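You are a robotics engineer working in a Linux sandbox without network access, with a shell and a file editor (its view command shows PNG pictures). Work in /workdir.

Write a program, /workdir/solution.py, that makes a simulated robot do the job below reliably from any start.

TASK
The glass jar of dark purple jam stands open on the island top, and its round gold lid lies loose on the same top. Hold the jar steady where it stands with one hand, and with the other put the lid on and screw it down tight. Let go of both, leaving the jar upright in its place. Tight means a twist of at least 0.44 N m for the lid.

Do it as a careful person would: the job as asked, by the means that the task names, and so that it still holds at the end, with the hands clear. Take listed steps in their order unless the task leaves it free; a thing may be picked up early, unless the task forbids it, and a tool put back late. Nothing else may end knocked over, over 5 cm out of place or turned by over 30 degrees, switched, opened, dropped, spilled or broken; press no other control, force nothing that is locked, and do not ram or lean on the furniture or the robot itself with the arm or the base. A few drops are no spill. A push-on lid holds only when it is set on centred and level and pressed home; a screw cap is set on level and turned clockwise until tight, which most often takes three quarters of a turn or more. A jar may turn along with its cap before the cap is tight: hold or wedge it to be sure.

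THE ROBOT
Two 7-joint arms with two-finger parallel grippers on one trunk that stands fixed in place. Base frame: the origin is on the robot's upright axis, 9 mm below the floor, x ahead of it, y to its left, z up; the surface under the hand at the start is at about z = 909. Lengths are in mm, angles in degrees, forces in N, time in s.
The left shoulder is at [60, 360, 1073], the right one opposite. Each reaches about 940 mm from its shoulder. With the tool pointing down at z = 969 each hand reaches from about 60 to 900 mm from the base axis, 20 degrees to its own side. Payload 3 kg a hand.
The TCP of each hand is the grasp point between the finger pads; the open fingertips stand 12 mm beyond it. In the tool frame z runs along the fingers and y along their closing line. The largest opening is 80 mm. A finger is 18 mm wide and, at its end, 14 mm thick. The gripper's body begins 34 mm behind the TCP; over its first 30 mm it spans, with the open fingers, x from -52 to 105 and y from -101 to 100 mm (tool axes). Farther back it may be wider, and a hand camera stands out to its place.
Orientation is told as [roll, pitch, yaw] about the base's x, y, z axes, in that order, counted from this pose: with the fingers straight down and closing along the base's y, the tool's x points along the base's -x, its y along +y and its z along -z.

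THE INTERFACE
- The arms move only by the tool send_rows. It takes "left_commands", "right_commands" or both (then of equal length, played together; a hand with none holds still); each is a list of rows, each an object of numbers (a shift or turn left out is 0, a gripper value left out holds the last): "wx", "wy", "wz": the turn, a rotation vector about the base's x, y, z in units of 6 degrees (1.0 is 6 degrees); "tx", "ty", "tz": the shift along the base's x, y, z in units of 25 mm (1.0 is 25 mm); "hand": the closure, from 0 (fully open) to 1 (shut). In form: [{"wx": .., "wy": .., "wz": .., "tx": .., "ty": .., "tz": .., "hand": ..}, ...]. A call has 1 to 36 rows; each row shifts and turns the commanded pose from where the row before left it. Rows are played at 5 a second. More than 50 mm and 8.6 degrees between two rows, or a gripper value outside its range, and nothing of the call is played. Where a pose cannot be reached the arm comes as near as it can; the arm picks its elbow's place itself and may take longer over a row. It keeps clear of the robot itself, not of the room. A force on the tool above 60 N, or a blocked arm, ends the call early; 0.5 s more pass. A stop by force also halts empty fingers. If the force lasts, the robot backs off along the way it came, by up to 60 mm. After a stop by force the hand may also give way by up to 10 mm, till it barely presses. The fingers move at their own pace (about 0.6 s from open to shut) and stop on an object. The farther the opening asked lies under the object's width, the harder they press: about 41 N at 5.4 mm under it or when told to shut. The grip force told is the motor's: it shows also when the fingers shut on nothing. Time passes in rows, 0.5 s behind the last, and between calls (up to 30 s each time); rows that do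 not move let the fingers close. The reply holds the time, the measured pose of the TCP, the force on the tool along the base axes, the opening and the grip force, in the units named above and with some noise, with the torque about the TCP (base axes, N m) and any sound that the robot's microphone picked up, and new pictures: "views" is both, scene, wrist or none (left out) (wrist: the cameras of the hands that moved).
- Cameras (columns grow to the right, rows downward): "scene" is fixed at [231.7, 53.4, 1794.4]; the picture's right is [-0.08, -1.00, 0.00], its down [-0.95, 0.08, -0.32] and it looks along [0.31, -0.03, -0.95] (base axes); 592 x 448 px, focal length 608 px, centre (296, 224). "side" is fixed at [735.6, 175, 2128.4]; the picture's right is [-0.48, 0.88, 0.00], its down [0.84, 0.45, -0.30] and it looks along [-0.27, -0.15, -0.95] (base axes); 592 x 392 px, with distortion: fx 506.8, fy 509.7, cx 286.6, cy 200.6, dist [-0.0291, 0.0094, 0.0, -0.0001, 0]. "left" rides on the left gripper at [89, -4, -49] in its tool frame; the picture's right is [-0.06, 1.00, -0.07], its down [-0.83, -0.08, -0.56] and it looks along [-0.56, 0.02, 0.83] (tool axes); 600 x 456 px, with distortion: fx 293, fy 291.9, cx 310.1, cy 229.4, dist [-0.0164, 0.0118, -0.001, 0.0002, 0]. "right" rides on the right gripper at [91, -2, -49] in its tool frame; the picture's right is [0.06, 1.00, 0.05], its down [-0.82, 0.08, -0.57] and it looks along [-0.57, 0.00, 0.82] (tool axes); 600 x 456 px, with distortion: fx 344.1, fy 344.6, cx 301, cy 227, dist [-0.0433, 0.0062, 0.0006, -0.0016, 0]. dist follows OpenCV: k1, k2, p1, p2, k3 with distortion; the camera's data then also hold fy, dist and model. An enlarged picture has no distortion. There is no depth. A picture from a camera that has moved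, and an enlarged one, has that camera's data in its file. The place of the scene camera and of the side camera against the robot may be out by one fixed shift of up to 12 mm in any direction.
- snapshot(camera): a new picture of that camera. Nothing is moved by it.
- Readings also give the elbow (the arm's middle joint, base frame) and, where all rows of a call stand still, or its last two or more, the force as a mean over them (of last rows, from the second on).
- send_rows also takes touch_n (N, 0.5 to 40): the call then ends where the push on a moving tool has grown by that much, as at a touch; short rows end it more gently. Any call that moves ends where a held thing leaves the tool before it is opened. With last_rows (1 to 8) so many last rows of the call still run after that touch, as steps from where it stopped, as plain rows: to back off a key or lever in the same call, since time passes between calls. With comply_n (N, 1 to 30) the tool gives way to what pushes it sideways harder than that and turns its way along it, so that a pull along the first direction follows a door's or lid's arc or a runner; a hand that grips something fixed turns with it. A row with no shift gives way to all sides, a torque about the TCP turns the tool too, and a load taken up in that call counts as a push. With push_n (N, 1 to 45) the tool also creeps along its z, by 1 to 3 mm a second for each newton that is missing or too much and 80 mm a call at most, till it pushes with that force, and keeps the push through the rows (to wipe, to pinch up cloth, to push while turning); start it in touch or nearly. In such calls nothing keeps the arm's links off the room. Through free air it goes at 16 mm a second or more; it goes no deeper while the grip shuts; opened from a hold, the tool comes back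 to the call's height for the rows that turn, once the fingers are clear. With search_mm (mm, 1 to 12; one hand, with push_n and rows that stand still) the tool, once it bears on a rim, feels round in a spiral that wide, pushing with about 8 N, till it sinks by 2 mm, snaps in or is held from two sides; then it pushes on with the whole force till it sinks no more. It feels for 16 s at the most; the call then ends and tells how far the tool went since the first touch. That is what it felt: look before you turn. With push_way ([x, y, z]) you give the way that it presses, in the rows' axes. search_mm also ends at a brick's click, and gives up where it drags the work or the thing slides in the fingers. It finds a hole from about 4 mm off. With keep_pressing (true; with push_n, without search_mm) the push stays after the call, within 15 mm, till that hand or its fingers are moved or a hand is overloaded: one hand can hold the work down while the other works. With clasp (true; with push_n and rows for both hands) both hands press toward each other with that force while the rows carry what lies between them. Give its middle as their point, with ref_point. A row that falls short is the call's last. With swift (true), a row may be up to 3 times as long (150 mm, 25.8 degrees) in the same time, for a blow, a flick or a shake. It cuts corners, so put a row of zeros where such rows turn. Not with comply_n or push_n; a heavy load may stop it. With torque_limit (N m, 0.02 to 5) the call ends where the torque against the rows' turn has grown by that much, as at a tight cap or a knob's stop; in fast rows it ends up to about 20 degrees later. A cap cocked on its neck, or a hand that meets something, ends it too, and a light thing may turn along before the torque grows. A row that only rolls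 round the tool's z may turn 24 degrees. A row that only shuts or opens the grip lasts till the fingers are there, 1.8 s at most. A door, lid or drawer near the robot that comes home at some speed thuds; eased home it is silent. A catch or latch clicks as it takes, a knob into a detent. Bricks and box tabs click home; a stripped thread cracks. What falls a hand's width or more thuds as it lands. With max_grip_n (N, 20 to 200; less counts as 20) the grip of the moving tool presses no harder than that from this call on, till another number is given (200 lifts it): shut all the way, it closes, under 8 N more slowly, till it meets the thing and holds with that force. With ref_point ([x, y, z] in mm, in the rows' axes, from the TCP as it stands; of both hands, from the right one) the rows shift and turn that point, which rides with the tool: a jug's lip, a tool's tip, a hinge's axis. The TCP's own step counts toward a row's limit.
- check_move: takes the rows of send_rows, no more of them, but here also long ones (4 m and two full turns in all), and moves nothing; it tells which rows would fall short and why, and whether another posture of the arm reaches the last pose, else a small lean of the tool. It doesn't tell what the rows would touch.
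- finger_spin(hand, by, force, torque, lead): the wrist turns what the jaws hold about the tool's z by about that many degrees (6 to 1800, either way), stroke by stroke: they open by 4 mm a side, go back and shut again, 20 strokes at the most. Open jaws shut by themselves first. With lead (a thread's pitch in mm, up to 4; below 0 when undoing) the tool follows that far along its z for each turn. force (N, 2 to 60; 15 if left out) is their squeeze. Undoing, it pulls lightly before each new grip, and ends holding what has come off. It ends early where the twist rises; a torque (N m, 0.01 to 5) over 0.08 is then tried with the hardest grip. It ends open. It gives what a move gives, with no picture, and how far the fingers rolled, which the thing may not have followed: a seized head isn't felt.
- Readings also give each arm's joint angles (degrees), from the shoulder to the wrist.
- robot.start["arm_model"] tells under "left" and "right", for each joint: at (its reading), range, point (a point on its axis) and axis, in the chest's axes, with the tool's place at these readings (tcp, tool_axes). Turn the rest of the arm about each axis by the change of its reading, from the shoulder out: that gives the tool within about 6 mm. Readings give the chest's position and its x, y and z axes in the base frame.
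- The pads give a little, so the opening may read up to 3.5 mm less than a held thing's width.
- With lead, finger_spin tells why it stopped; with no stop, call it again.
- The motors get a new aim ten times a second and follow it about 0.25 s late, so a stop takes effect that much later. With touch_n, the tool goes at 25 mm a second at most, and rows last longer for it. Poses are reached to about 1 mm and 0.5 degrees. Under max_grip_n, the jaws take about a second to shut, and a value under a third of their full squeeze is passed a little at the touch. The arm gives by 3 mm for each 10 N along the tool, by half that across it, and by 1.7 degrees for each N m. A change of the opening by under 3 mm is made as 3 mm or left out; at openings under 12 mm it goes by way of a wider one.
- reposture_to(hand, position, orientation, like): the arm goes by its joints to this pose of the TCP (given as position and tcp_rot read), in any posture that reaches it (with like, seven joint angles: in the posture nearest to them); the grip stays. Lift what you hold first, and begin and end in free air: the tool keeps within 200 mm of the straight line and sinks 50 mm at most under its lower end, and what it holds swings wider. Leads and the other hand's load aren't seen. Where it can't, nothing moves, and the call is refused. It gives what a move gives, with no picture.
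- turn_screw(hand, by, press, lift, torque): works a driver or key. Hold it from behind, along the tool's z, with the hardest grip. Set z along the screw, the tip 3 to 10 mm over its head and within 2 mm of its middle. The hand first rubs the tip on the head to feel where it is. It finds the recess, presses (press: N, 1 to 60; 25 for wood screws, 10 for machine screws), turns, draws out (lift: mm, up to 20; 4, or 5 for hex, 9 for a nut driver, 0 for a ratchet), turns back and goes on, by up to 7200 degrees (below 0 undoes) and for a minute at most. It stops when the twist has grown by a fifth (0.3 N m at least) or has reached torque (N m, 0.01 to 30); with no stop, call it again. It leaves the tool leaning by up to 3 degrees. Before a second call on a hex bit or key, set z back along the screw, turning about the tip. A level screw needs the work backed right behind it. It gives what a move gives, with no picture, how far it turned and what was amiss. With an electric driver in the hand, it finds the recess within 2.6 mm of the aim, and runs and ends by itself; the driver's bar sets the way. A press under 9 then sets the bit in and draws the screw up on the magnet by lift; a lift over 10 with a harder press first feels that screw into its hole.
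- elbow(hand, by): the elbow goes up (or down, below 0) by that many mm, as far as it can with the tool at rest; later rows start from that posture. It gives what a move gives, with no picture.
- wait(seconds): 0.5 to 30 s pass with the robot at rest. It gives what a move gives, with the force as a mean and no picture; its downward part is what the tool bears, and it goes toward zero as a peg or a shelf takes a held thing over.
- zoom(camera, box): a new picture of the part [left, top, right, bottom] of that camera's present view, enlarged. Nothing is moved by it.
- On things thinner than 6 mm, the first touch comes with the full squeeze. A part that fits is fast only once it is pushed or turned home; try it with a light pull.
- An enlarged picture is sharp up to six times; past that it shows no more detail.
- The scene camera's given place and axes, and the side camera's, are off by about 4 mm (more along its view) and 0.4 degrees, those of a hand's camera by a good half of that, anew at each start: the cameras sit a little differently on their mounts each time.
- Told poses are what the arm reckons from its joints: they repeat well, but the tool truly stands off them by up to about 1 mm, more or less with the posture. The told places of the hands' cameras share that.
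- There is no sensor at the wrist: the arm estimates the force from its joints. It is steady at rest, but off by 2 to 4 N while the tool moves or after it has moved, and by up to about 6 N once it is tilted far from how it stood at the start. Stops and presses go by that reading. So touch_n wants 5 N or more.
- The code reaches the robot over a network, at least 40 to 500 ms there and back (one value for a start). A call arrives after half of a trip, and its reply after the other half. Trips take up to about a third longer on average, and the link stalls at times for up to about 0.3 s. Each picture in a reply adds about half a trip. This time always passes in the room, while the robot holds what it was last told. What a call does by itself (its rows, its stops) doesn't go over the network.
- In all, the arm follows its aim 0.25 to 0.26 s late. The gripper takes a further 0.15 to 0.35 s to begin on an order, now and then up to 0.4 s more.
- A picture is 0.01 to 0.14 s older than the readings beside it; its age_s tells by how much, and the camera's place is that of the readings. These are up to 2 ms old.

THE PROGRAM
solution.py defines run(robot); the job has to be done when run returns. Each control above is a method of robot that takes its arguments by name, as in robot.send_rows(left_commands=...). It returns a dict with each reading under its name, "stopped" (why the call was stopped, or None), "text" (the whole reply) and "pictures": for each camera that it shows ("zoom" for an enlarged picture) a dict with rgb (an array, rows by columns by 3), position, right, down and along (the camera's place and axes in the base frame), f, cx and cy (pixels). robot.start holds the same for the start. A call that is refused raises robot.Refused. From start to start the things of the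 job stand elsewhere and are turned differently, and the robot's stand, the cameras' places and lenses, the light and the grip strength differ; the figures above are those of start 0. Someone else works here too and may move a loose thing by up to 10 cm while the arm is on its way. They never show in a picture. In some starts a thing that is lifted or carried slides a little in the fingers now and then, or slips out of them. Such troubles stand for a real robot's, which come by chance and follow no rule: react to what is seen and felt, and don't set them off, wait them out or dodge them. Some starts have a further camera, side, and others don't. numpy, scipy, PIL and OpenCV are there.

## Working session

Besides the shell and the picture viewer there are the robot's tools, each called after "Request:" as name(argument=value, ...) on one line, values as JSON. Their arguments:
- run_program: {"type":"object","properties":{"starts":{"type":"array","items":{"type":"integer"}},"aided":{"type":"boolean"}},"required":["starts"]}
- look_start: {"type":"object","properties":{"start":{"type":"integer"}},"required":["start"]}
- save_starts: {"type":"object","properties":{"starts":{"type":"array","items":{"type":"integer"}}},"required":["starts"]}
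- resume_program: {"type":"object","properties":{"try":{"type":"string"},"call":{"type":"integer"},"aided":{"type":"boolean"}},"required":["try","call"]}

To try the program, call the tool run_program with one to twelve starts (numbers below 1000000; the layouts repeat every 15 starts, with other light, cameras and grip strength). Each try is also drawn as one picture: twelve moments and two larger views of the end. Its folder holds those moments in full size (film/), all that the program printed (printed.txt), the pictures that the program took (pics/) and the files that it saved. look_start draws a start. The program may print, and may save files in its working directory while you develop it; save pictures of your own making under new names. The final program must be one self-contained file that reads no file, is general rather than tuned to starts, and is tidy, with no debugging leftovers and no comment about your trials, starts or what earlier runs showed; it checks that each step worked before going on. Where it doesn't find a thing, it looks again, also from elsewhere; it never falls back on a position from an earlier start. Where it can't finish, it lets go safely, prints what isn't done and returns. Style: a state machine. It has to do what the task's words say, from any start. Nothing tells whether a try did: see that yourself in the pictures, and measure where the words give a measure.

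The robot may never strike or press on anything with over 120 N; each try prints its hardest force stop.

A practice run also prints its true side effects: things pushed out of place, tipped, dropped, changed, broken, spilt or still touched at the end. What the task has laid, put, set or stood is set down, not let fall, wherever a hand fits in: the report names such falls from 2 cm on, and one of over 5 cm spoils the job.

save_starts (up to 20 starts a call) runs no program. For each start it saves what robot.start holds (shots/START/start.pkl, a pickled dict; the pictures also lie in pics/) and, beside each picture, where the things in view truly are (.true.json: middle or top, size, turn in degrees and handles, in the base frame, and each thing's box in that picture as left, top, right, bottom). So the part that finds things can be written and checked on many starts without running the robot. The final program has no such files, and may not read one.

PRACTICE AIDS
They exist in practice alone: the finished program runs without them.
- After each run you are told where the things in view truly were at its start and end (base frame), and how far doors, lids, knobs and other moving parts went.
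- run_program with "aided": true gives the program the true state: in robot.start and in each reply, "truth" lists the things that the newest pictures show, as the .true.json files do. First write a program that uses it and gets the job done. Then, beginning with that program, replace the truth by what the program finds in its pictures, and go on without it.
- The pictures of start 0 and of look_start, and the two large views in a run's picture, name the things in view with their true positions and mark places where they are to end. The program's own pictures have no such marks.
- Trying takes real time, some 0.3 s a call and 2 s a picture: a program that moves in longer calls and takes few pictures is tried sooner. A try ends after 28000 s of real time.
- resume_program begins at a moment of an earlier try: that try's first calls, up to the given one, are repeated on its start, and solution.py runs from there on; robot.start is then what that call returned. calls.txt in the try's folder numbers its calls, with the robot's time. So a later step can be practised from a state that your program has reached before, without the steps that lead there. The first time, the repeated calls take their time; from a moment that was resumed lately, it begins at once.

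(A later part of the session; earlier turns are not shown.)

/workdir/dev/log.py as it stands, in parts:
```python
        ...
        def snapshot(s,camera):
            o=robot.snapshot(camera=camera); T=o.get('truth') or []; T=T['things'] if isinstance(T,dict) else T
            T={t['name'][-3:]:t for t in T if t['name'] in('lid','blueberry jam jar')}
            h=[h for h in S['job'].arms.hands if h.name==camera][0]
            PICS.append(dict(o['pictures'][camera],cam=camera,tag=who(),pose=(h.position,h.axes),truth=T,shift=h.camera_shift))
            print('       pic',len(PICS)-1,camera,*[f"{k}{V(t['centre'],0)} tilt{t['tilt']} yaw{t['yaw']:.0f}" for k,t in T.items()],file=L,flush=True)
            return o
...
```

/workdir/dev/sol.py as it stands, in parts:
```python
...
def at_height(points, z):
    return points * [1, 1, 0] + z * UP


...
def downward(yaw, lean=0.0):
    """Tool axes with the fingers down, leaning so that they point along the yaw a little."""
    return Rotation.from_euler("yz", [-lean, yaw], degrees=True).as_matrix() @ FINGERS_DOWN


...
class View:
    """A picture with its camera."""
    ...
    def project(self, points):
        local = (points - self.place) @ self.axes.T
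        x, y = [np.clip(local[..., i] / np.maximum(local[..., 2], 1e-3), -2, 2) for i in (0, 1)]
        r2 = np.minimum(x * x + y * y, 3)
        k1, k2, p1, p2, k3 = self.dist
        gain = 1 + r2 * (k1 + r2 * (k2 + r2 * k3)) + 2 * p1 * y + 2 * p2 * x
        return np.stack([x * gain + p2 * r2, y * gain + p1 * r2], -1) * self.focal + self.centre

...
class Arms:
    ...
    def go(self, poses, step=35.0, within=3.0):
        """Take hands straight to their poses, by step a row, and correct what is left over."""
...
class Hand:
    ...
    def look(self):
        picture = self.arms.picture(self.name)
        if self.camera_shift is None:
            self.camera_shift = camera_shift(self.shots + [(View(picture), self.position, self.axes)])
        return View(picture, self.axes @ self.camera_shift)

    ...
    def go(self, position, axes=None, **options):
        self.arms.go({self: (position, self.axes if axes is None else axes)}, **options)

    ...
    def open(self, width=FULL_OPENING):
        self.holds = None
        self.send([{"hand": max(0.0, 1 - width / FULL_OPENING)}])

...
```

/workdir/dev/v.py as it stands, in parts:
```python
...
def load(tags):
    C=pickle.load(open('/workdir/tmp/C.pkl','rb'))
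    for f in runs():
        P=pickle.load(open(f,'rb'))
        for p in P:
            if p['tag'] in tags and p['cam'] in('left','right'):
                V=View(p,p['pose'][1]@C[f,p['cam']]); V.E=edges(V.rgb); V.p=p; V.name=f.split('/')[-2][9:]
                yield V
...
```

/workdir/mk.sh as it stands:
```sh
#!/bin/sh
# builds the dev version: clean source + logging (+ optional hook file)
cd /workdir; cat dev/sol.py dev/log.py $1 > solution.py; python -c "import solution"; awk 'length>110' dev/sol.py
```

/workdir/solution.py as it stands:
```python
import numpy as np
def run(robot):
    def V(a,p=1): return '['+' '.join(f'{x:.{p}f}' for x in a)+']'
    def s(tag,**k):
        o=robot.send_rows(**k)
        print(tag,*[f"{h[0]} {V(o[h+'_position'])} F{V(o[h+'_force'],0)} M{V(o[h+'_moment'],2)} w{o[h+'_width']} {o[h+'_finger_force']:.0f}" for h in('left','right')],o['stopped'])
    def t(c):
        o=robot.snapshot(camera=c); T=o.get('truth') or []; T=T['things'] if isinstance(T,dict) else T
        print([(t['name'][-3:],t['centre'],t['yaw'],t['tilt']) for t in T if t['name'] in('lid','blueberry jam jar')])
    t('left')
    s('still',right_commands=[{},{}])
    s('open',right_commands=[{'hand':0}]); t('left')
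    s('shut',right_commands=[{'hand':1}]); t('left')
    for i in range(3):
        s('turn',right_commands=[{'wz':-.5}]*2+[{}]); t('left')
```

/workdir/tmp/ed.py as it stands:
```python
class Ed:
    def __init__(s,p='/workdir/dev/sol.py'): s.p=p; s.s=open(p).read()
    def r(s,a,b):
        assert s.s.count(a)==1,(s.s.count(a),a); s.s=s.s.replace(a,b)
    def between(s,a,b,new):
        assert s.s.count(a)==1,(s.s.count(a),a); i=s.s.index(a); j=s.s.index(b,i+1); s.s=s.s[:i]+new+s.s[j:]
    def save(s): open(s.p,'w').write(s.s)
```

```bash
cd /workdir && sed -n 328,616p dev/sol.py
```

```text
    found = []
    for guess in [guess for guess in guesses if guess.score > 0.4]:
        ranked = sorted(views, key=lambda view: -fit(shape, [view], guess, 8).score)
        thing = fit(shape, ranked[:2], guess, 8, height=8, size=3)
        if shape.radii[0] < thing.radius < shape.radii[1] and thing.score > least_score:
            found.append(thing)
    return max(found, key=lambda thing: thing.score, default=None)


def find_jar(views, grid):
    """The jar, if the newest two views show it over the grid."""
    return confirmed(JAR, [jar for view in views[-2:] for jar in likely_jars(view, grid)], views, 0.45)


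def find_lid(views, grid, jar):
    """The lid, if the newest two views show it over the grid or on the jar."""
    guesses = [lid for view in views[-2:] for lid in likely_lids(view, grid)]
    if jar:
        guesses += [fit_any_size(LID, view, rim(jar) - 8 * UP, 12) for view in views[-2:]]
    return confirmed(LID, guesses, views, 0.68)


# ---------------------------------------------------------------- moving

def rows_for(shift, turn, count):
    """Equal rows that add up to this shift and this turn (a rotation vector)."""
    values = np.concatenate([np.divide(shift, 25), np.divide(turn, 6)]) / count
    return [dict(zip(("tx", "ty", "tz", "wx", "wy", "wz"), values.tolist()))] * count


class Arms:
    """The robot with its two hands and its newest readings."""

    def __init__(self, robot):
        self.robot, self.readings = robot, robot.start
        self.hands = Hand(self, "left", 1), Hand(self, "right", -1)

    def call(self, control, **arguments):
        try:
            return control(**arguments)
        except self.robot.Refused as refusal:
            raise Trouble(f"a call was refused ({refusal})") from refusal

    def picture(self, camera):
        return self.call(self.robot.snapshot, camera=camera)["pictures"][camera]

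    def send(self, rows, **options):
        """Play each hand's rows and tell why the call stopped early, if it did."""
        commands = {hand.name + "_commands": own for hand, own in rows.items()}
        self.readings = self.call(self.robot.send_rows, **commands, **options)
        for hand in self.hands:
            if hand.holds and not hand.pinches():
                thing, hand.holds = hand.holds, None
                raise Trouble(f"the {thing} left the {hand.name} hand")
        return self.readings["stopped"]

    def go(self, poses, step=35.0, within=3.0):
        """Take hands straight to their poses, by step a row, and correct what is left over."""
        for attempt in range(4):
            ways = {hand: (position - hand.position, turn_between(hand.axes, axes))
                    for hand, (position, axes) in poses.items()}
            far, turned = np.linalg.norm(list(ways.values()), axis=-1).max(0)
            if attempt == 3 or (far < within and turned < max(within, 0.5)):
                break
            count = min(int(max(far / step, turned / 8)) + 1, 35)
            stopped = self.send({hand: rows_for(*way, count) + [{}] for hand, way in ways.items()})
            if stopped:
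                raise Trouble(f"a move was {stopped}")
        if far > 6 or turned > 4:
            raise Trouble(f"a hand stays {far:.0f} mm and {turned:.0f} degrees short of its pose")


class Hand:
    def __init__(self, arms, name, side):
        self.arms, self.name, self.side = arms, name, side
        self.shoulder = SHOULDER * [1, side, 1]
        self.holds = None
        self.shots = [(View(arms.readings["pictures"][name]), self.position, self.axes)]
        self.camera_shift = None

    def reading(self, what):
        return np.array(self.arms.readings[f"{self.name}_{what}"], float)

    @property
    def position(self):
        return self.reading("position")

    @property
    def axes(self):
        return Rotation.from_euler("xyz", self.reading("tcp_rot"), degrees=True).as_matrix() @ FINGERS_DOWN

    @property
    def width(self):
        return float(self.reading("width"))

    def pinches(self):
        return self.width > 40 and self.reading("finger_force") > 8

    def points_down(self):
        return self.axes[2, 2] < -0.6

    def bearing(self, point):
        return azimuth(point - self.shoulder)

    def spare_reach(self, positions, axes=FINGERS_DOWN):
        """How much the arm could still stretch with the tool at these positions."""
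        wrist = positions - TOOL_LENGTH * axes[:, 2] - self.shoulder
        across = np.linalg.norm(np.cross(wrist, axes[:, 2]), axis=-1)
        return ARM_LENGTH - np.hypot(across - WRIST_OFFSET, wrist @ axes[:, 2])

    def within_reach(self, position, axes=FINGERS_DOWN):
        """The position, drawn in toward the shoulder as far as the arm needs."""
        inward = position - np.arange(0, 400, 5.0)[:, None] * heading(self.bearing(position))
        return inward[np.argmax(self.spare_reach(inward, axes) > 10)]

    def look(self):
        picture = self.arms.picture(self.name)
        if self.camera_shift is None:
            self.camera_shift = camera_shift(self.shots + [(View(picture), self.position, self.axes)])
        return View(picture, self.axes @ self.camera_shift)

    def send(self, rows, **options):
        return self.arms.send({self: rows}, **options)

    def go(self, position, axes=None, **options):
        self.arms.go({self: (position, self.axes if axes is None else axes)}, **options)

    def park(self):
        self.go(PARK * [1, self.side, 1], FINGERS_DOWN)

    def rise_to(self, z):
        """Go up, leaving the work straight up and slowly."""
        if self.position[2] < z - 3:
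            self.go(self.position + UP * min(20, z - self.position[2]), step=8)
            self.go(self.within_reach(at_height(self.position, z), self.axes), step=25)

    def feel(self, position, step=1.5, force=6.0):
        """Go slowly toward the position and tell whether the hand touched something on the way."""
        shift = position - self.position
        count = min(int(np.linalg.norm(shift) / step) + 1, 36)
        return bool(self.send(rows_for(shift, STILL, count), touch_n=force))

    def go_guarded(self, position):
        """Go where nothing should be in the way; one touch may be noise, a third is not."""
        if all(self.feel(position, step=4.0, force=7.0) for _ in range(3)):
            raise Trouble(f"something is in the way of the {self.name} hand")

    def open(self, width=FULL_OPENING):
        self.holds = None
        self.send([{"hand": max(0.0, 1 - width / FULL_OPENING)}])

    def grasp(self, thing, radius):
        """Shut on the thing and check that the fingers stand as far apart as it is wide."""
        self.send([{"hand": 1.0}])
        if not self.pinches():
            self.send([{}] * 3)
        if not self.pinches() or abs(self.width + 1.5 - 2 * radius) > 5:
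            raise Trouble(f"the {self.name} hand shut to {self.width:.0f} mm where the {thing} should be")
        self.holds = thing


# ---------------------------------------------------------------- the state machine

class State(Enum):
    SURVEY = auto()
    PLAN = auto()
    SHIFT_LID = auto()
    TAKE_LID = auto()
    HOLD_JAR = auto()
    SEAT_LID = auto()
    SCREW = auto()
    TIGHTEN = auto()
    RELEASE = auto()
    LEAVE = auto()
    RECOVER = auto()
    LIFT_OFF = auto()
    GIVE_UP = auto()
    END = auto()


Setback = namedtuple("Setback", "state plan reason")


class Job:
    """Each state is the method of its name: it does its step, checks it and returns the next state.

    A step that did not work raises Trouble, which leads to RECOVER and at last to GIVE_UP.
    """

    def __init__(self, robot):
        self.arms = Arms(robot)
        self.hands = self.capper, self.holder = self.arms.hands
        self.middle = np.mean([hand.position[1] for hand in self.hands])
        self.jar = self.lid = self.ground = None
        self.approach = 0.0                 # the heading along which the holder comes to the jar
        self.chosen = None                  # the plan in force
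        self.grip_axes = FINGERS_DOWN       # tool axes at which the held lid is level
        self.lid_in_hand = FINGERTIP * UP   # the middle of its underside (tool frame)
        self.seat = None                    # where the TCP grips the lid once it lies on the neck
        self.turned = 0.0                   # clockwise since then
        self.twist = None                   # known once the lid is tight
        self.setbacks = []

    def run(self):
        state = State.SURVEY
        while state is not State.END:
            try:
                state = getattr(self, state.name.lower())()
            except Trouble as trouble:
                print(f"{state.name}: {trouble}")
                self.setbacks.append(Setback(state, self.chosen, trouble))
                state = State.RECOVER if len(self.setbacks) <= MOST_SETBACKS else State.GIVE_UP

    @property
    def carrier(self):
        """The hand that has the lid, if any."""
        return next((hand for hand in self.hands if hand.holds == "lid"), None)

    @property
    def clear_height(self):
        """A TCP at this height passes over the jar, with the lid too."""
        return rim(self.jar)[2] + 42

    def capper_axes(self, turn):
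        """The lid hand's axes, that far anticlockwise from the middle of its stroke."""
        return downward(self.approach + 180 + turn)

    # ------------------------------------------------------------ states

    def survey(self):
        """Look down with both hands side by side, from one place after another, till both are found."""
        views, jar, lid, over_jar = [], None, None, None
        for ahead, aside in np.roll(SURVEY_SHIFTS, -(len(self.setbacks) // 2), 0):
            post = np.array([400.0 + ahead, np.clip(self.middle + aside, -250, 250), 1330.0])
            self.arms.go({hand: (post + [0, 150 * hand.side, 0], FINGERS_DOWN) for hand in self.hands})
            pair = [hand.look() for hand in self.hands]
            height = top_height(pair, post + [280, 0, 0])
            if height is None:
                continue
            views += pair
            middle = np.array([640.0, post[1], height])
            grid = plane(middle, (310, 700), 2)
            if jar is None:
                jar, over_jar = find_jar(views, grid), (pair, middle)
            if lid is None:
                lid = find_lid(views, grid, jar)
            if jar and lid:
                self.jar, self.lid, self.ground = jar, lid, Ground(*over_jar, lid)
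                self.middle = (jar.foot[1] + lid.foot[1]) / 2
                return State.PLAN
        raise Trouble(f"the {'lid' if jar else 'jar'} shows in none of the pictures")

    def plan(self):
        """Choose which hand does what, and the side from which the jar is held."""
        on_jar = np.linalg.norm(self.lid.foot - rim(self.jar)) < self.jar.radius
        self.seat = rim(self.jar) + 6 * UP if on_jar else None
        failed = Counter(setback.plan for setback in self.setbacks)
        plans = []
        for capper, holder in (self.hands, self.hands[::-1]):
            spare = capper.spare_reach(rim(self.jar) + 35 * UP)
            if spare < 5:
                continue
            direct = on_jar or bool(self.grips([capper], leans=[0]))
            for swing in (45, 30, 60):
                approach = holder.bearing(self.jar.foot) - holder.side * swing
                cost = (max(0, 60 - spare) / 5 + 30 * (spare < 15) + 20 * (not direct) + abs(swing - 45) / 3
                        + 200 * self.clutter_toward(approach) + 30 * (failed[capper, swing] // 2))
                plans.append((cost, capper, holder, swing, approach, direct))
        if not plans:
            raise Trouble("neither hand reaches over the jar")
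        _, self.capper, self.holder, swing, self.approach, direct = min(plans, key=lambda plan: plan[0])
        self.chosen = self.capper, swing
        if on_jar:
            return State.HOLD_JAR
        return State.TAKE_LID if direct else State.SHIFT_LID

    def shift_lid(self):
        """Lay the lid where the lid hand can take it from straight above."""
        self.pick_up(self.hands, leans=[0, 18, -45])
        self.lay_down()
        return State.SURVEY

    def take_lid(self):
        self.pick_up([self.capper], leans=[0])
        return State.HOLD_JAR

    def hold_jar(self):
        """Come in from the side, looking at the jar at each halt, and shut on its body."""
        holder, along, views = self.holder, heading(self.approach), []
```

```bash
cd /workdir && ls runs/026_start53; grep -n "seat_lid" runs/026_start53/log.txt | head -30 | cut -c1-220; echo; sed -n '50,95p' runs/026_start53/log.txt | cut -c1-220; cat runs/026_start53/printed.txt
```

```text
Q.pkl
calls.txt
film
film.png
log.txt
pics
printed.txt
solution.py
40:  62.2 seat_lid.go R [701.9 -51.1 1103.0] [-0.3 0.0 57.6] F[1 -1 0] Mz -0.02 -0.33 w66.6 58
42:  66.4 seat_lid.go R [701.6 -51.5 1103.5] [0.3 -0.4 147.1] F[0 1 1] Mz -0.02 -0.37 w66.6 58
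44:       fit seat_lid JAR n2 [699.9 -50.2 953.6] r40.4 s0.55
45:  68.7 seat_lid.go R [696.2 -55.8 1094.8] [0.2 0.1 147.6] F[1 -1 1] Mz 0.29 -0.41 w66.6 58
46:  72.9 seat_lid.feel R [695.9 -55.1 1081.1] [-0.2 -0.1 147.6] F[-0 0 -0] Mz 0.08 -0.23 w66.6 58 stopped in row 16 (right hand): the force on the tool changed by as mu
47:  74.3 seat_lid.go R [696.3 -55.8 1085.0] [0.3 0.5 147.6] F[-1 0 -1] Mz -0.01 -0.23 w66.6 58
48:  75.6 seat_lid.go R [699.5 -50.8 1084.4] [-0.2 0.0 147.1] F[-0 0 -1] Mz -0.1 -0.17 w66.6 58
49:  77.0 seat_lid.go R [700.0 -49.6 1083.5] [-0.2 0.0 147.6] F[-0 0 0] Mz -0.02 -0.16 w66.6 58
50:  78.4 seat_lid.go R [700.1 -49.6 1084.4] [0.3 0.0 147.6] F[0 0 0] Mz 0.01 -0.25 w66.6 58
51:  81.6 seat_lid.feel R [701.2 -50.0 1072.8] [0.2 -0.1 147.6] F[1 3 -4] Mz 0.11 -0.26 w66.6 58 stopped in row 11 (right hand): the force on the tool changed by as mu

  78.4 seat_lid.go R [700.1 -49.6 1084.4] [0.3 0.0 147.6] F[0 0 0] Mz 0.01 -0.25 w66.6 58
  81.6 seat_lid.feel R [701.2 -50.0 1072.8] [0.2 -0.1 147.6] F[1 3 -4] Mz 0.11 -0.26 w66.6 58 stopped in row 11 (right hand): the force on the tool changed by as mu
  83.2 screw.regrip.open R [700.1 -49.6 1074.9] [0.3 0.0 147.6] F[1 -0 0] Mz 0.08 -0.33 w79.7 0
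  84.5 screw.regrip.go R [701.3 -50.8 1072.2] [0.3 0.0 147.1] F[0 -0 0] Mz 0.11 -0.32 w79.7 0
  85.8 screw.regrip.go R [701.7 -49.8 1073.5] [-0.2 0.0 147.6] F[0 1 -0] Mz -0.14 -0.3 w79.7 0
  87.2 screw.regrip.go R [700.6 -49.7 1072.3] [-0.2 -0.1 147.0] F[-0 0 0] Mz 0.04 -0.27 w79.7 0
  89.3 screw.regrip.grasp R [701.5 -49.9 1072.4] [-0.3 -0.1 147.1] F[2 0 0] Mz -0.12 -0.08 w66.9 58
  90.6 screw.turn R [702.0 -52.0 1072.6] [-0.1 0.0 144.7] F[7 1 1] Mz -1.38 1.02 w66.6 56 stopped in row 2 (right hand): the torque grew by the amount asked; th
  92.5 screw.turn R [703.9 -54.1 1072.6] [0.1 0.3 136.1] F[7 -4 5] Mz 0.34 -0.56 w65.2 48
  94.9 screw.regrip.open R [706.4 -57.5 1072.6] [0.5 0.6 135.0] F[-0 -0 1] Mz -0.05 -0.45 w79.9 0
  96.4 screw.regrip.go R [696.5 -43.2 1069.2] [-0.5 -0.7 147.4] F[0 0 -0] Mz 0.04 -0.28 w79.9 0
  97.7 screw.regrip.go R [701.1 -50.4 1072.9] [-0.1 -0.1 147.3] F[-0 1 0] Mz 0.14 -0.22 w79.9 0
  99.8 screw.regrip.grasp R [701.2 -50.8 1072.9] [0.1 0.0 147.0] F[3 -0 1] Mz 0.46 -0.76 w66.6 58
 101.3 screw.turn R [701.6 -52.1 1072.9] [0.1 0.3 140.8] F[6 -3 1] Mz -0.21 0.05 w66.6 57 stopped in row 3 (right hand): the torque grew by the amount asked; th
 104.0 screw.turn R [704.5 -57.1 1073.0] [0.4 0.6 131.0] F[9 -10 6] Mz -0.21 -0.22 w62.4 47
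 106.6 screw.regrip.open R [706.7 -60.3 1073.3] [0.4 0.7 131.2] F[1 -0 1] Mz -0.01 -0.36 w79.5 0
 108.3 screw.regrip.go R [694.9 -41.5 1068.3] [0.1 -0.3 147.5] F[0 -0 1] Mz 0.02 -0.33 w79.5 0
 109.7 screw.regrip.go R [701.2 -49.7 1072.3] [0.1 -0.4 147.5] F[-0 0 0] Mz 0.11 -0.31 w79.5 0
 111.8 screw.regrip.grasp R [701.3 -50.4 1072.9] [0.1 0.0 146.9] F[2 -1 1] Mz -0.82 0.63 w66.8 58
 113.1 screw.turn R [700.9 -51.4 1072.6] [0.3 0.1 144.5] F[0 0 1] Mz -0.31 0.14 w66.8 58 stopped in row 2 (right hand): the torque grew by the amount asked; th
 114.8 screw.turn R [701.8 -53.7 1072.7] [0.3 0.3 135.8] F[3 -5 4] Mz 0.66 -0.79 w65.9 53
 117.4 screw.regrip.open R [704.7 -57.3 1072.8] [0.6 0.4 133.2] F[1 0 -1] Mz 0.08 -0.33 w79.9 0
 118.9 screw.regrip.go R [698.0 -44.3 1069.4] [-0.4 -0.2 149.1] F[0 -0 0] Mz 0.02 -0.11 w79.9 0
 120.3 screw.regrip.go R [700.8 -49.9 1072.2] [0.1 -0.2 147.5] F[0 -1 0] Mz 0.17 -0.28 w79.9 0
 122.1 screw.regrip.grasp R [701.8 -51.4 1072.3] [0.3 0.1 147.5] F[3 -3 0] Mz 0.3 -0.29 w66.1 53
 123.5 screw.turn R [705.2 -56.3 1073.4] [0.4 0.2 142.5] F[6 -4 -0] Mz -1.01 0.52 w60.5 55 stopped in row 3 (right hand): the torque grew by the amount asked; th
 125.3 screw.turn R [706.8 -60.3 1073.7] [0.7 0.7 132.8] F[10 -11 5] Mz -0.64 0.01 w54.3 54
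 126.9 screw.regrip.open R [702.7 -53.1 1069.7] [0.4 0.3 132.9] F[0 0 1] Mz -0.05 -0.37 w79.7 0
 128.4 screw.regrip.go R [701.0 -49.5 1072.9] [0.1 0.2 147.7] F[0 0 1] Mz -0.01 -0.25 w79.7 0
 129.8 screw.regrip.go R [701.6 -51.0 1071.9] [0.2 -0.3 147.1] F[1 -0 1] Mz 0.11 -0.23 w79.7 0
 131.2 screw.regrip.go R [701.0 -49.6 1072.1] [-0.4 0.2 147.6] F[0 -0 0] Mz 0.09 -0.22 w79.7 0
 133.3 screw.regrip.grasp R [702.1 -51.3 1072.4] [0.1 0.2 147.0] F[4 -4 2] Mz -0.21 -0.23 w64.4 53
 134.7 screw.turn R [704.4 -55.3 1073.1] [0.4 0.5 143.9] F[4 -3 0] Mz -0.5 -0.04 w60.3 55 stopped in row 2 (right hand): the torque grew by the amount asked; th
 136.4 screw.turn R [705.8 -59.4 1073.5] [0.4 0.9 134.3] F[7 -10 6] Mz -0.28 0.03 w54.2 56
 138.0 screw.regrip.open R [702.9 -52.5 1069.9] [0.0 0.5 134.5] F[-0 0 1] Mz -0.04 -0.38 w79.8 0
 139.5 screw.regrip.go R [701.2 -50.7 1071.7] [0.0 0.3 147.6] F[0 -1 1] Mz 0.07 -0.41 w79.8 0
 140.8 screw.regrip.go R [700.3 -50.2 1071.8] [0.1 -0.2 147.5] F[0 -1 0] Mz 0.05 -0.41 w79.8 0
 142.2 screw.regrip.go R [701.6 -49.6 1072.8] [0.1 -0.2 147.0] F[-0 -1 0] Mz 0.18 -0.45 w79.8 0
 144.2 screw.regrip.grasp R [702.6 -51.4 1073.4] [0.0 -0.2 146.9] F[3 -6 2] Mz 0.32 -0.75 w63.1 53
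 145.6 screw.turn R [705.3 -57.2 1073.8] [0.1 0.5 141.4] F[5 -3 2] Mz -0.29 -0.25 w56.0 58 stopped in row 3 (right hand): the torque grew by the amount asked; th
 147.8 screw.turn R [711.9 -65.8 1070.5] [-0.1 1.2 131.5] F[17 -16 4] Mz 0.08 -0.45 w0.0 40
 149.6 lift_off.open R [703.7 -54.2 1067.6] [0.0 0.1 132.4] F[-0 0 0] Mz 0.05 -0.41 w79.9 0
 152.7 lift_off.go R [700.3 -50.1 1111.4] [0.0 0.1 57.1] F[1 0 0] Mz 0.01 -0.38 w79.9 0
 155.1 lift_off.go_guarded.feel R [700.6 -50.0 1092.8] [0.2 0.1 57.2] F[-0 0 4] Mz 0.16 -0.25 w79.9 0 stopped in row 7 (right hand): the force on the tool changed by as muc
 156.8 lift_off.go_guarded.feel R [700.9 -50.1 1092.8] [0.1 0.1 57.2] F[0 1 2] Mz 0.14 -0.44 w79.9 0 stopped in row 3 (right hand): the force on the tool changed by as muc
 158.5 lift_off.go_guarded.feel R [700.6 -49.6 1092.4] [0.2 0.1 57.2] F[0 1 1] Mz -0.06 -0.54 w79.9 0 stopped in row 3 (right hand): the force on the tool changed by as muc
SCREW: the lid left the right hand
LIFT_OFF: something is in the way of the right hand
LIFT_OFF: the jar left the left hand
LIFT_OFF: something is in the way of the right hand
HOLD_JAR: the jar does not sit deep enough between the fingers
LIFT_OFF: the jar left the left hand
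LIFT_OFF: something is in the way of the right hand
LIFT_OFF: the jar left the left hand
LIFT_OFF: the jar left the left hand
Not done: the lid is not screwed down tight (the jar left the left hand).
```

```bash
cd /workdir && sed -n '1,60p' runs/026_start45/log.txt | cut -c1-220; cat runs/026_start45/printed.txt; sed -n 1,40p runs/026_start45/calls.txt | cut -c1-120
```

```text
   2.7 survey.go L [400.3 211.0 1329.8] [0.0 0.0 0.1] F[-0 -0 -1] Mz 0.15 0.1 w80.1 0
   2.7 survey.go R [400.2 -89.7 1329.9] [0.0 0.0 0.0] F[1 0 -1] Mz 0.1 0.15 w80.1 0
       pic 0 left jar[493 -34 963] tilt0 yaw61
       pic 1 right jar[493 -34 963] tilt0 yaw61
       found JAR [493.7 -34.8 908.8] r38.2 s0.77
       found LID [643.3 129.4 905.7] r31.4 s0.83
  11.0 take_lid.pick_up.come_over.park.go L [349.4 499.6 1299.6] [-0.1 0.1 0.0] F[0 -2 -0] Mz 0.16 0.07 w80.1 0
  14.7 take_lid.pick_up.come_over.go R [643.1 129.4 1060.0] [0.2 0.0 59.9] F[-2 1 0] Mz 0.09 0.18 w80.1 0
       pic 2 right jar[493 -34 963] tilt0 yaw61 lid[643 129 917] tilt0 yaw-34
       fit take_lid.pick_up LID n1 [644.2 131.1 905.7] r32.6 s0.89
  21.2 take_lid.pick_up.go_guarded.feel R [642.8 131.6 960.4] [0.2 0.0 59.9] F[-2 1 1] Mz 0.07 0.23 w80.1 0
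       pic 3 right jar[493 -34 963] tilt0 yaw61 lid[643 129 917] tilt0 yaw-34
       fit take_lid.pick_up LID n2 [643.4 129.9 908.9] r32.1 s0.92
       fit take_lid.pick_up LID n1 [643.5 129.8 908.9] r32.1 s0.89
       fit take_lid.pick_up LID n1 [643.4 129.9 908.9] r32.1 s0.95
  24.0 take_lid.pick_up.go R [644.0 129.6 945.9] [-0.2 0.1 60.2] F[-2 2 1] Mz 0.18 0.21 w80.1 0
  28.8 take_lid.pick_up.feel R [644.0 129.7 921.8] [-0.1 0.1 60.2] F[-2 0 1] Mz 0.15 0.23 w80.1 0 stopped in row 19 (right hand): the force on the tool changed by as mu
       fit take_lid.pick_up LID n2 [643.4 129.9 908.9] r32.1 s0.92
  30.2 take_lid.pick_up.go R [643.0 130.5 923.0] [-0.2 0.1 60.2] F[-0 0 1] Mz 0.08 0.23 w80.1 0
  31.9 take_lid.pick_up.grasp R [643.2 130.3 922.8] [-0.2 0.1 59.9] F[1 0 1] Mz 0.08 0.22 w62.9 30
  33.6 take_lid.pick_up.rise_to.go R [642.9 129.9 943.1] [-0.2 0.1 59.9] F[-2 1 -3] Mz -0.06 0.22 w62.9 31
  35.7 take_lid.pick_up.rise_to.go R [642.8 130.2 1061.5] [-0.2 0.1 59.9] F[-3 2 -1] Mz 0.0 0.25 w62.9 31
  38.9 hold_jar.stand_by.go R [666.2 -73.3 1061.5] [0.0 -0.2 91.5] F[-2 1 -0] Mz 0.04 0.24 w2.9 0 heard: thud stopped in row 11 (right hand): the held thing left the tool; the comm
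  40.0 recover.withdraw.open L [349.4 499.7 1299.6] [0.0 0.0 0.0] F[-0 -1 -1] Mz 0.23 0.04 w80.1 0
  41.8 recover.withdraw.open R [666.2 -73.2 1061.6] [0.1 -0.2 91.4] F[-1 1 -1] Mz 0.04 0.24 w80.1 0
  46.4 recover.withdraw.park.go R [349.8 -500.0 1299.3] [-0.3 -0.2 0.2] F[-0 -0 -1] Mz 0.06 0.25 w80.1 0
  49.9 survey.go L [399.7 196.5 1329.2] [0.0 0.1 0.1] F[0 -1 1] Mz 0.03 0.13 w80.1 0
  49.9 survey.go R [400.4 -102.7 1330.7] [0.2 0.3 -0.1] F[-0 -1 -0] Mz 0.13 0.03 w80.1 0
       pic 4 left jar[493 -34 963] tilt0 yaw61
       pic 5 right jar[493 -34 963] tilt0 yaw61
       found JAR [493.4 -34.6 909.2] r38.1 s0.78
       found LID None
  56.8 survey.go L [470.6 68.6 1330.8] [0.0 0.0 0.0] F[-1 -1 0] Mz 0.12 0.11 w80.1 0
  56.8 survey.go R [469.8 -232.9 1330.2] [0.0 -0.1 0.0] F[-1 1 -0] Mz 0.11 0.12 w80.1 0
       pic 6 left jar[493 -34 963] tilt0 yaw61
       pic 7 right jar[493 -34 963] tilt0 yaw61
       found LID None
  62.9 survey.go L [469.5 326.3 1329.7] [0.0 0.0 0.1] F[1 -1 -1] Mz 0.02 0.12 w80.1 0
  62.9 survey.go R [470.5 27.0 1329.7] [-0.1 -0.1 0.0] F[-1 0 0] Mz 0.12 0.02 w80.1 0
       pic 8 left jar[493 -34 963] tilt0 yaw61
       pic 9 right jar[493 -34 963] tilt0 yaw61
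       found LID [492.9 -33.8 1002.4] r30.8 s0.73
  68.9 hold_jar.park.go L [349.7 500.3 1300.3] [-0.1 0.0 0.0] F[-0 -1 0] Mz 0.08 0.0 w80.1 0
  73.3 hold_jar.stand_by.go R [468.1 -163.7 1062.3] [0.2 -0.2 92.4] F[-1 1 3] Mz 0.12 0.15 w80.1 0
  77.2 hold_jar.go L [486.5 105.5 1103.3] [0.1 69.9 92.8] F[-0 0 -2] Mz 0.13 -0.04 w80.1 0
       pic 10 left jar[493 -34 963] tilt0 yaw61 lid[655 38 917] tilt180 yaw33
       fit hold_jar JAR n1 [492.6 -33.2 909.2] r37.8 s0.82
  79.5 hold_jar.go L [489.1 57.4 1015.1] [-54.0 89.8 38.7] F[-0 -0 -2] Mz -0.23 -0.03 w80.1 0
       pic 11 left jar[493 -34 963] tilt0 yaw61 lid[655 38 917] tilt180 yaw33
       fit hold_jar JAR n1 [493.2 -32.8 909.2] r37.5 s0.78
       fit hold_jar JAR n2 [493.1 -34.1 907.3] r37.9 s0.79
  83.9 hold_jar.go_guarded.feel L [490.7 20.9 973.8] [-42.0 89.8 50.7] F[-0 1 -1] Mz -0.14 -0.01 w80.1 0
       pic 12 left jar[493 -34 963] tilt0 yaw61 lid[655 38 917] tilt180 yaw33
       fit hold_jar JAR n1 [493.0 -33.7 907.3] r37.9 s0.80
       fit hold_jar JAR n3 [493.0 -34.6 906.1] r38.2 s0.79
  86.2 hold_jar.go L [491.0 5.5 971.6] [-43.1 89.8 49.6] F[1 0 -3] Mz -0.19 -0.01 w80.1 0
  88.7 hold_jar.go_guarded.feel L [492.2 -23.7 971.4] [-37.8 89.8 54.9] F[1 2 -2] Mz -0.16 -0.01 w80.1 0
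  90.7 hold_jar.grasp L [492.7 -23.9 971.6] [125.9 89.9 -141.4] F[0 1 -4] Mz 0.08 0.0 w74.6 32
       pic 13 left jar[493 -34 963] tilt0 yaw61 lid[655 38 917] tilt180 yaw33
       fit hold_jar JAR n1 [492.6 -34.2 906.1] r38.2 s0.48
HOLD_JAR: the lid left the right hand
LIFT_OFF: the lid does not come off the neck
LIFT_OFF: the lid does not come off the neck
LIFT_OFF: the lid does not come off the neck
LIFT_OFF: the lid does not come off the neck
TAKE_LID: the lid is no longer where it was seen
LIFT_OFF: the lid does not come off the neck
SHIFT_LID: the lid is no longer where it was seen
LIFT_OFF: the right hand shut to 56 mm where the lid should be
Not done: the lid is not screwed down tight (the right hand shut to 56 mm where the lid should be).
1 2.7 s send_rows
2 3.0 s snapshot
3 3.8 s snapshot
4 11.0 s send_rows
5 14.7 s send_rows
6 15.0 s snapshot
7 21.2 s send_rows
8 21.5 s snapshot
9 24.0 s send_rows
10 28.8 s send_rows
11 30.2 s send_rows
12 31.9 s send_rows
13 33.6 s send_rows
14 35.7 s send_rows
15 38.9 s send_rows
16 40.0 s send_rows
17 41.8 s send_rows
18 46.4 s send_rows
19 49.9 s send_rows
20 50.3 s snapshot
21 50.9 s snapshot
22 56.8 s send_rows
23 57.2 s snapshot
24 57.7 s snapshot
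25 62.9 s send_rows
26 63.2 s snapshot
27 63.8 s snapshot
28 68.9 s send_rows
29 73.3 s send_rows
30 77.2 s send_rows
31 77.5 s snapshot
32 79.5 s send_rows
33 79.8 s snapshot
34 83.9 s send_rows
35 84.2 s snapshot
36 86.2 s send_rows
37 88.7 s send_rows
38 90.7 s send_rows
39 91.0 s snapshot
40 92.3 s send_rows
```

```bash
cd /workdir && grep -n "found\|pick_up" runs/026_start45/log.txt | sed -n '18,80p' | cut -c1-160; grep "pic " runs/026_start45/log.txt | grep lid | cut -c1-120; cat shots/0/pics/*scene*.true.json 2>/dev/null | python -c "
import json,sys
T=json.load(sys.stdin); T=T['things'] if isinstance(T,dict) else T
print([t['name'] for t in T])"; python - <<'E'
import glob,json,collections
C=collections.Counter()
for f in glob.glob('/workdir/shots/*/pics/*scene*.true.json')+glob.glob('/workdir/shots/*/*scene*.true.json'):
    T=json.load(open(f)); T=T['things'] if isinstance(T,dict) else T
    for t in T: C[t['name']]+=1
print(C)
E
```

```text
32:       found LID None
37:       found LID None
42:       found LID [492.9 -33.8 1002.4] r30.8 s0.73
89:       found JAR [494.3 -35.5 909.8] r38.1 s0.81
90:       found LID None
95:       found LID [490.3 -35.4 1013.6] r30.1 s0.70
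141:       found JAR [496.7 -28.7 908.9] r38.3 s0.79
142:       found LID None
147:       found LID [495.7 -29.6 1004.3] r30.6 s0.71
198:       found JAR [494.9 -32.5 910.1] r38.1 s0.83
199:       found LID None
204:       found LID None
209:       found LID None
214:       found LID [484.6 -39.8 1003.3] r31.1 s0.68
261:       found JAR [495.3 -35.2 910.0] r38.0 s0.84
262:       found LID None
267:       found LID None
272:       found LID None
277:       found LID None
282:       found LID [648.5 32.1 908.2] r25.6 s0.72
283: 480.3 take_lid.pick_up.come_over.park.go L [350.8 500.9 1299.2] [-0.1 0.0 -0.2] F[0 -1 -1] Mz 0.05 0.02 w80.1 0
284: 485.0 take_lid.pick_up.come_over.go R [648.1 31.6 1062.7] [-0.2 0.1 53.8] F[-1 -0 0] Mz 0.05 -0.04 w80.1 0
286:       fit take_lid.pick_up LID n1 [654.1 41.8 908.2] r28.6 s0.45
287:       fit take_lid.pick_up LID n1 [654.0 41.7 908.2] r28.6 s0.45
295:       found JAR [498.0 -36.2 899.0] r35.4 s0.52
296:       found LID None
301:       found LID None
306:       found LID None
311:       found LID [495.9 -38.0 984.7] r33.7 s0.69
357:       found JAR [498.4 -38.8 901.0] r35.8 s0.49
358:       found LID None
363:       found LID None
368:       found LID [882.2 71.5 914.9] r26.8 s0.71
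369: 620.4 shift_lid.pick_up.come_over.park.go R [350.0 -500.2 1300.7] [0.0 0.2 -0.1] F[-2 0 -1] Mz 0.03 0.15 w80.1 0
370: 625.9 shift_lid.pick_up.come_over.go L [881.2 71.7 1047.3] [-0.3 45.1 -169.6] F[-0 0 -1] Mz 0.15 0.05 w80.1 0
372:       fit shift_lid.pick_up LID n1 [877.3 71.4 914.9] r27.1 s0.57
373: 631.3 shift_lid.pick_up.go_guarded.feel L [877.3 70.8 968.4] [-0.3 45.1 -169.5] F[-0 -1 -0] Mz 0.28 0.05 w80.1 0
375:       fit shift_lid.pick_up LID n2 [878.6 71.6 922.8] r26.2 s0.44
376:       fit shift_lid.pick_up LID n1 [878.6 71.7 922.8] r26.2 s0.56
377:       fit shift_lid.pick_up LID n1 [878.6 71.6 922.8] r26.2 s0.31
387:       found JAR [496.8 -39.0 912.4] r37.3 s0.68
388:       found LID None
393:       found LID None
398:       found LID None
403:       found LID [486.7 -33.5 1003.4] r31.7 s0.74
       pic 2 right jar[493 -34 963] tilt0 yaw61 lid[643 129 917] tilt0 yaw-34
       pic 3 right jar[493 -34 963] tilt0 yaw61 lid[643 129 917] tilt0 yaw-34
       pic 10 left jar[493 -34 963] tilt0 yaw61 lid[655 38 917] tilt180 yaw33
       pic 11 left jar[493 -34 963] tilt0 yaw61 lid[655 38 917] tilt180 yaw33
       pic 12 left jar[493 -34 963] tilt0 yaw61 lid[655 38 917] tilt180 yaw33
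       pic 13 left jar[493 -34 963] tilt0 yaw61 lid[655 38 917] tilt180 yaw33
       pic 14 left jar[494 -35 963] tilt0 yaw78 lid[655 38 917] tilt180 yaw33
       pic 19 right jar[494 -35 963] tilt0 yaw78 lid[655 38 917] tilt180 yaw33
       pic 20 right jar[494 -35 963] tilt0 yaw78 lid[655 38 917] tilt180 yaw33
       pic 21 right jar[494 -35 963] tilt0 yaw78 lid[655 38 917] tilt180 yaw33
       pic 22 right jar[494 -36 963] tilt0 yaw78 lid[655 38 917] tilt180 yaw33
       pic 23 right jar[496 -29 963] tilt0 yaw88 lid[655 38 917] tilt180 yaw33
       pic 28 right jar[496 -29 963] tilt0 yaw88 lid[655 38 917] tilt180 yaw33
       pic 29 right jar[496 -29 963] tilt0 yaw88 lid[655 38 917] tilt180 yaw33
       pic 30 right jar[496 -29 963] tilt0 yaw88 lid[655 38 917] tilt180 yaw33
       pic 31 right jar[496 -29 963] tilt0 yaw88 lid[655 38 917] tilt180 yaw33
       pic 32 right jar[495 -32 963] tilt0 yaw100 lid[655 38 917] tilt180 yaw33
       pic 41 right jar[495 -32 963] tilt0 yaw100 lid[655 38 917] tilt180 yaw33
       pic 42 right jar[495 -32 963] tilt0 yaw100 lid[655 38 917] tilt180 yaw33
       pic 43 right jar[495 -32 963] tilt0 yaw100 lid[655 38 917] tilt180 yaw33
       pic 44 right jar[494 -32 963] tilt0 yaw100 lid[655 38 917] tilt180 yaw33
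       pic 45 right jar[495 -35 963] tilt0 yaw118 lid[655 38 917] tilt180 yaw33
       pic 56 right jar[495 -35 963] tilt0 yaw118 lid[655 38 917] tilt180 yaw33
       pic 65 right jar[495 -35 963] tilt0 yaw118 lid[655 38 917] tilt180 yaw33
       pic 66 right jar[495 -35 963] tilt0 yaw118 lid[655 38 917] tilt180 yaw33
       pic 67 right jar[495 -35 963] tilt0 yaw118 lid[655 38 917] tilt180 yaw33
       pic 68 right jar[496 -35 963] tilt0 yaw118 lid[655 38 917] tilt180 yaw33
       pic 69 right jar[497 -40 963] tilt0 yaw143 lid[655 38 917] tilt180 yaw33
       pic 76 left jar[497 -40 963] tilt0 yaw143 lid[655 38 917] tilt180 yaw33
       pic 77 left jar[497 -40 963] tilt0 yaw143 lid[655 38 917] tilt180 yaw33
       pic 86 left jar[497 -40 963] tilt0 yaw143 lid[655 38 917] tilt180 yaw33
       pic 87 left jar[497 -40 963] tilt0 yaw143 lid[655 38 917] tilt180 yaw33
       pic 88 left jar[497 -40 963] tilt0 yaw143 lid[655 38 917] tilt180 yaw33
       pic 89 left jar[497 -40 963] tilt0 yaw143 lid[655 38 917] tilt180 yaw33
       pic 90 left jar[497 -40 963] tilt0 yaw143 lid[655 38 917] tilt180 yaw33
['blueberry jam jar', 'felt pad', 'lid', 'felt pad', 'felt pad backing card', 'felt pad', 'felt pad', 'left island drawer']
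Counter({'felt pad': 125, 'bare wooden block': 42, 'blueberry jam jar': 40, 'lid': 40, 'felt pad backing card': 30, 'rhinestone strip': 23, 'small mirror tile': 12, 'gold wooden block': 7, 'jewelled tray foot': 7, 'left island drawer': 4, 'gem backing card': 4, 'gold paint jar': 1})
```

```bash
cd /workdir && cat > tmp/h1.py <<'E'

def SETUP(robot,job):
    h=job.hands[1]; foot=np.array([655.,38,909.5])
    for yaw in (60,100):
        for z in (1060,965):
            h.go(at_height(foot,z),downward(yaw)); h.look()
        h.go(at_height(foot,1060),downward(yaw))
    print(robot.snapshot(camera='scene').get('truth'))
    job.run=lambda:None
E
./mk.sh tmp/h1.py
```

```text
(no output)
```

Request:
resume_program(try="026_start45", call=18, aided=true)

```text
start 45: the program crashed; ended at 47 s after 0 calls; force stops 0; side effects: none; picture: runs/029_start45/film.png
truly, at the start (base frame, mm): blueberry jam jar middle [493.0, -34.0, 963.0], turned 61.0 degrees; felt pad middle [750.0, -286.0, 911.0], turned -76.0 degrees; lid middle [643.0, 129.0, 917.0], turned -34.0 degrees; felt pad middle [775.0, -263.0, 911.0], turned -2.0 degrees; felt pad backing card middle [782.0, -280.0, 910.0], turned -48.0 degrees; felt pad middle [773.0, -311.0, 911.0], turned -39.0 degrees; felt pad middle [797.0, -288.0, 911.0], turned 35.0 degrees; left island drawer middle [633.0, -63.0, 755.0], slid to 0.0 (shut 0.0, open 329.0); jewelled tray foot middle [884.0, 73.0, 944.0], turned -80.0 degrees; bare wooden block middle [826.0, -422.0, 928.0], turned -39.0 degrees
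truly, at the end (base frame, mm): blueberry jam jar middle [493.0, -34.0, 963.0], turned 61.0 degrees
truly, parts that move: left island drawer slides from 0 (shut) to 329 (open) mm: 0 at the start, 0 to 0 on the way, 0 at the end
Traceback (most recent call last):
  File "solution.py", line 960, in run
    S['job']=Job(W())
             ~~~^^^^^
  File "solution.py", line 518, in __init__
    self.arms = Arms(robot)
                ~~~~^^^^^^^
  File "solution.py", line 363, in __init__
    self.hands = Hand(self, "left", 1), Hand(self, "right", -1)
                 ~~~~^^^^^^^^^^^^^^^^^
  File "solution.py", line 405, in __init__
    self.shots = [(View(arms.readings["pictures"][name]), self.position, self.axes)]
                        ~~~~~~~~~~~~~~~~~~~~~~~~~^^^^^^
KeyError: 'left'
```

```bash
cd /workdir && PYTHONPATH=tmp python - <<'E'
from ed import Ed
e=Ed('/workdir/dev/log.py')
e.r("    class W:\n        start=robot.start;","    for c in('left','right'):\n        if c not in robot.start.setdefault('pictures',{}): robot.start['pictures'][c]=robot.snapshot(camera=c)['pictures'][c]\n    class W:\n        start=robot.start;")
e.save()
E
./mk.sh tmp/h1.py
```

```text
(no output)
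```

Request:
resume_program(try="026_start45", call=18, aided=true)

```text
start 45: the program ran to its end; ended at 65 s after 13 calls; force stops 0; side effects: none; picture: runs/030_start45/film.png
truly, at the start (base frame, mm): blueberry jam jar middle [493.0, -34.0, 963.0], turned 61.0 degrees; felt pad middle [750.0, -286.0, 911.0], turned -76.0 degrees; lid middle [643.0, 129.0, 917.0], turned -34.0 degrees; felt pad middle [775.0, -263.0, 911.0], turned -2.0 degrees; felt pad backing card middle [782.0, -280.0, 910.0], turned -48.0 degrees; felt pad middle [773.0, -311.0, 911.0], turned -39.0 degrees; felt pad middle [797.0, -288.0, 911.0], turned 35.0 degrees; left island drawer middle [633.0, -63.0, 755.0], slid to 0.0 (shut 0.0, open 329.0); jewelled tray foot middle [884.0, 73.0, 944.0], turned -80.0 degrees; bare wooden block middle [826.0, -422.0, 928.0], turned -39.0 degrees
truly, at the end (base frame, mm): blueberry jam jar middle [493.0, -34.0, 963.0], turned 61.0 degrees; lid middle [655.0, 38.0, 917.0], turned 33.0 degrees; jewelled tray foot middle [884.0, 73.0, 944.0], turned -80.0 degrees; felt pad middle [925.0, 78.0, 926.0], turned 108.0 degrees; left island drawer middle [633.0, -63.0, 755.0], slid to 0.0 (shut 0.0, open 329.0); felt pad middle [943.0, -9.0, 926.0], turned 145.0 degrees; felt pad middle [775.0, -263.0, 911.0], turned -2.0 degrees; felt pad middle [750.0, -286.0, 911.0], turned -76.0 degrees; felt pad backing card middle [782.0, -280.0, 910.0], turned -48.0 degrees; felt pad middle [797.0, -288.0, 911.0], turned 35.0 degrees; felt pad middle [1017.0, 96.0, 926.0], turned -3.0 degrees; felt pad middle [1021.0, 9.0, 926.0], turned 34.0 degrees; felt pad middle [773.0, -311.0, 911.0], turned -39.0 degrees; marble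 tray middle [1007.0, -77.0, 917.0], turned -77.0 degrees; marble care sticker middle [1014.0, -104.0, 925.0], turned 104.0 degrees; felt pad middle [987.0, -167.0, 926.0], turned -178.0 degrees
truly, parts that move: left island drawer slides from 0 (shut) to 329 (open) mm: 0 at the start, 0 to 0 on the way, 0 at the end
[{'name': 'blueberry jam jar', 'centre': [493.0, -34.0, 963.0], 'size': [75.0, 75.0, 107.0], 'yaw': 61.0, 'tilt': 0, 'foot_top_z': [909.0, 1017.0]}, {'name': 'lid', 'centre': [655.0, 38.0, 917.0], 'size': [64.0, 63.0, 15.0], 'yaw': 33.0, 'tilt': 180, 'foot_top_z': [909.0, 924.0]}, {'name': 'jewelled tray foot', 'centre': [884.0, 73.0, 944.0], 'size': [41.0, 41.0, 38.0], 'yaw': -80.0, 'tilt': 0, 'foot_top_z': [925.0, 963.0]}, {'name': 'felt pad', 'centre': [925.0, 78.0, 926.0], 'size': [24.0, 24.0, 3.0], 'yaw': 108.0, 'tilt': 0, 'foot_top_z': [925.0, 927.0]}, {'name': 'left island drawer', 'centre': [633.0, -63.0, 755.0], 'handles': [[444.0, -54.0, 777.0]], 'moves': 'slides', 'axis': [-1.0, 0.05, 0.0], 'now': 0.0, 'shut_open': [0.0, 329.0]}, {'name': 'felt pad', 'centre': [943.0, -9.0, 926.0], 'size': [24.0, 24.0, 3.0], 'yaw': 145.0, 'tilt': 0, 'foot_top_z': [925.0, 927.0]}, {'name': 'felt pad', 'centre': [775.0, -263.0, 911.0], 'size': [24.0, 24.0, 3.0], 'yaw': -2.0, 'tilt': 0, 'foot_top_z': [910.0, 912.0]}, {'name': 'felt pad', 'centre': [750.0, -286.0, 911.0], 'size': [24.0, 24.0, 3.0], 'yaw': -76.0, 'tilt': 0, 'foot_top_z': [910.0, 912.0]}, {'name': 'felt pad backing card', 'centre': [782.0, -280.0, 910.0], 'size': [73.0, 92.0, 1.0], 'yaw': -48.0, 'tilt': 0, 'foot_top_z': [909.0, 910.0]}, {'name': 'felt pad', 'centre': [797.0, -288.0, 911.0], 'size': [24.0, 24.0, 3.0], 'yaw': 35.0, 'tilt': 0, 'foot_top_z': [910.0, 912.0]}, {'name': 'felt pad', 'centre':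 [1017.0, 96.0, 926.0], 'size': [24.0, 24.0, 3.0], 'yaw': -3.0, 'tilt': 0, 'foot_top_z': [925.0, 927.0]}, {'name': 'felt pad', 'centre': [1021.0, 9.0, 926.0], 'size': [24.0, 24.0, 3.0], 'yaw': 34.0, 'tilt': 0, 'foot_top_z': [925.0, 927.0]}, {'name': 'felt pad', 'centre': [773.0, -311.0, 911.0], 'size': [24.0, 24.0, 3.0], 'yaw': -39.0, 'tilt': 0, 'foot_top_z': [910.0, 912.0]}, {'name': 'marble tray', 'centre': [1007.0, -77.0, 917.0], 'size': [396.0, 218.0, 15.0], 'yaw': -77.0, 'tilt': 0, 'foot_top_z': [909.0, 925.0]}, {'name': 'marble care sticker', 'centre': [1014.0, -104.0, 925.0], 'size': [38.0, 34.0, 0.0], 'yaw': 104.0, 'tilt': 0, 'foot_top_z': [925.0, 925.0]}, {'name': 'felt pad', 'centre': [987.0, -167.0, 926.0], 'size': [24.0, 24.0, 3.0], 'yaw': -178.0, 'tilt': 0, 'foot_top_z': [925.0, 927.0]}]
```

```bash
cd /workdir && cat tmp/mont.py; python - <<'E'
import pickle,sys,cv2,numpy as np
sys.path.insert(0,'dev')
import sol
Q=pickle.load(open('runs/030_start45/Q.pkl','rb'))
Q2=pickle.load(open('runs/026_start45/Q.pkl','rb'))
foot=np.array([655,38,909.3])
ims=[]
for p in Q+[Q2[i] for i in (4,5,6,7,8,9,10,19)]:
    v=sol.View(p); c=v.project(foot+7*sol.UP); r=int(50*v.focal[0]/np.linalg.norm(v.place-foot))
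    im=cv2.getRectSubPix(p['rgb'],(2*r,2*r),tuple(map(float,c)))
    ims.append(cv2.resize(im,(300,300),interpolation=cv2.INTER_CUBIC))
M=np.vstack([np.hstack(ims[i:i+4]) for i in (0,4,8)])
cv2.imwrite('tmp/a.jpg',M[...,::-1])
E
```

```text
import sys
from PIL import Image,ImageDraw
fs=sys.argv[2:];n=int(sys.argv[1]);W=Image.new('RGB',(n*604,((len(fs)+n-1)//n)*460))
for i,f in enumerate(fs):
    im=Image.open(f).convert('RGB');ImageDraw.Draw(im).text((3,3),f[-34:],fill=(255,255,0));W.paste(im,((i%n)*604,(i//n)*460))
W.save('/workdir/tmp/a.jpg',quality=88)
```

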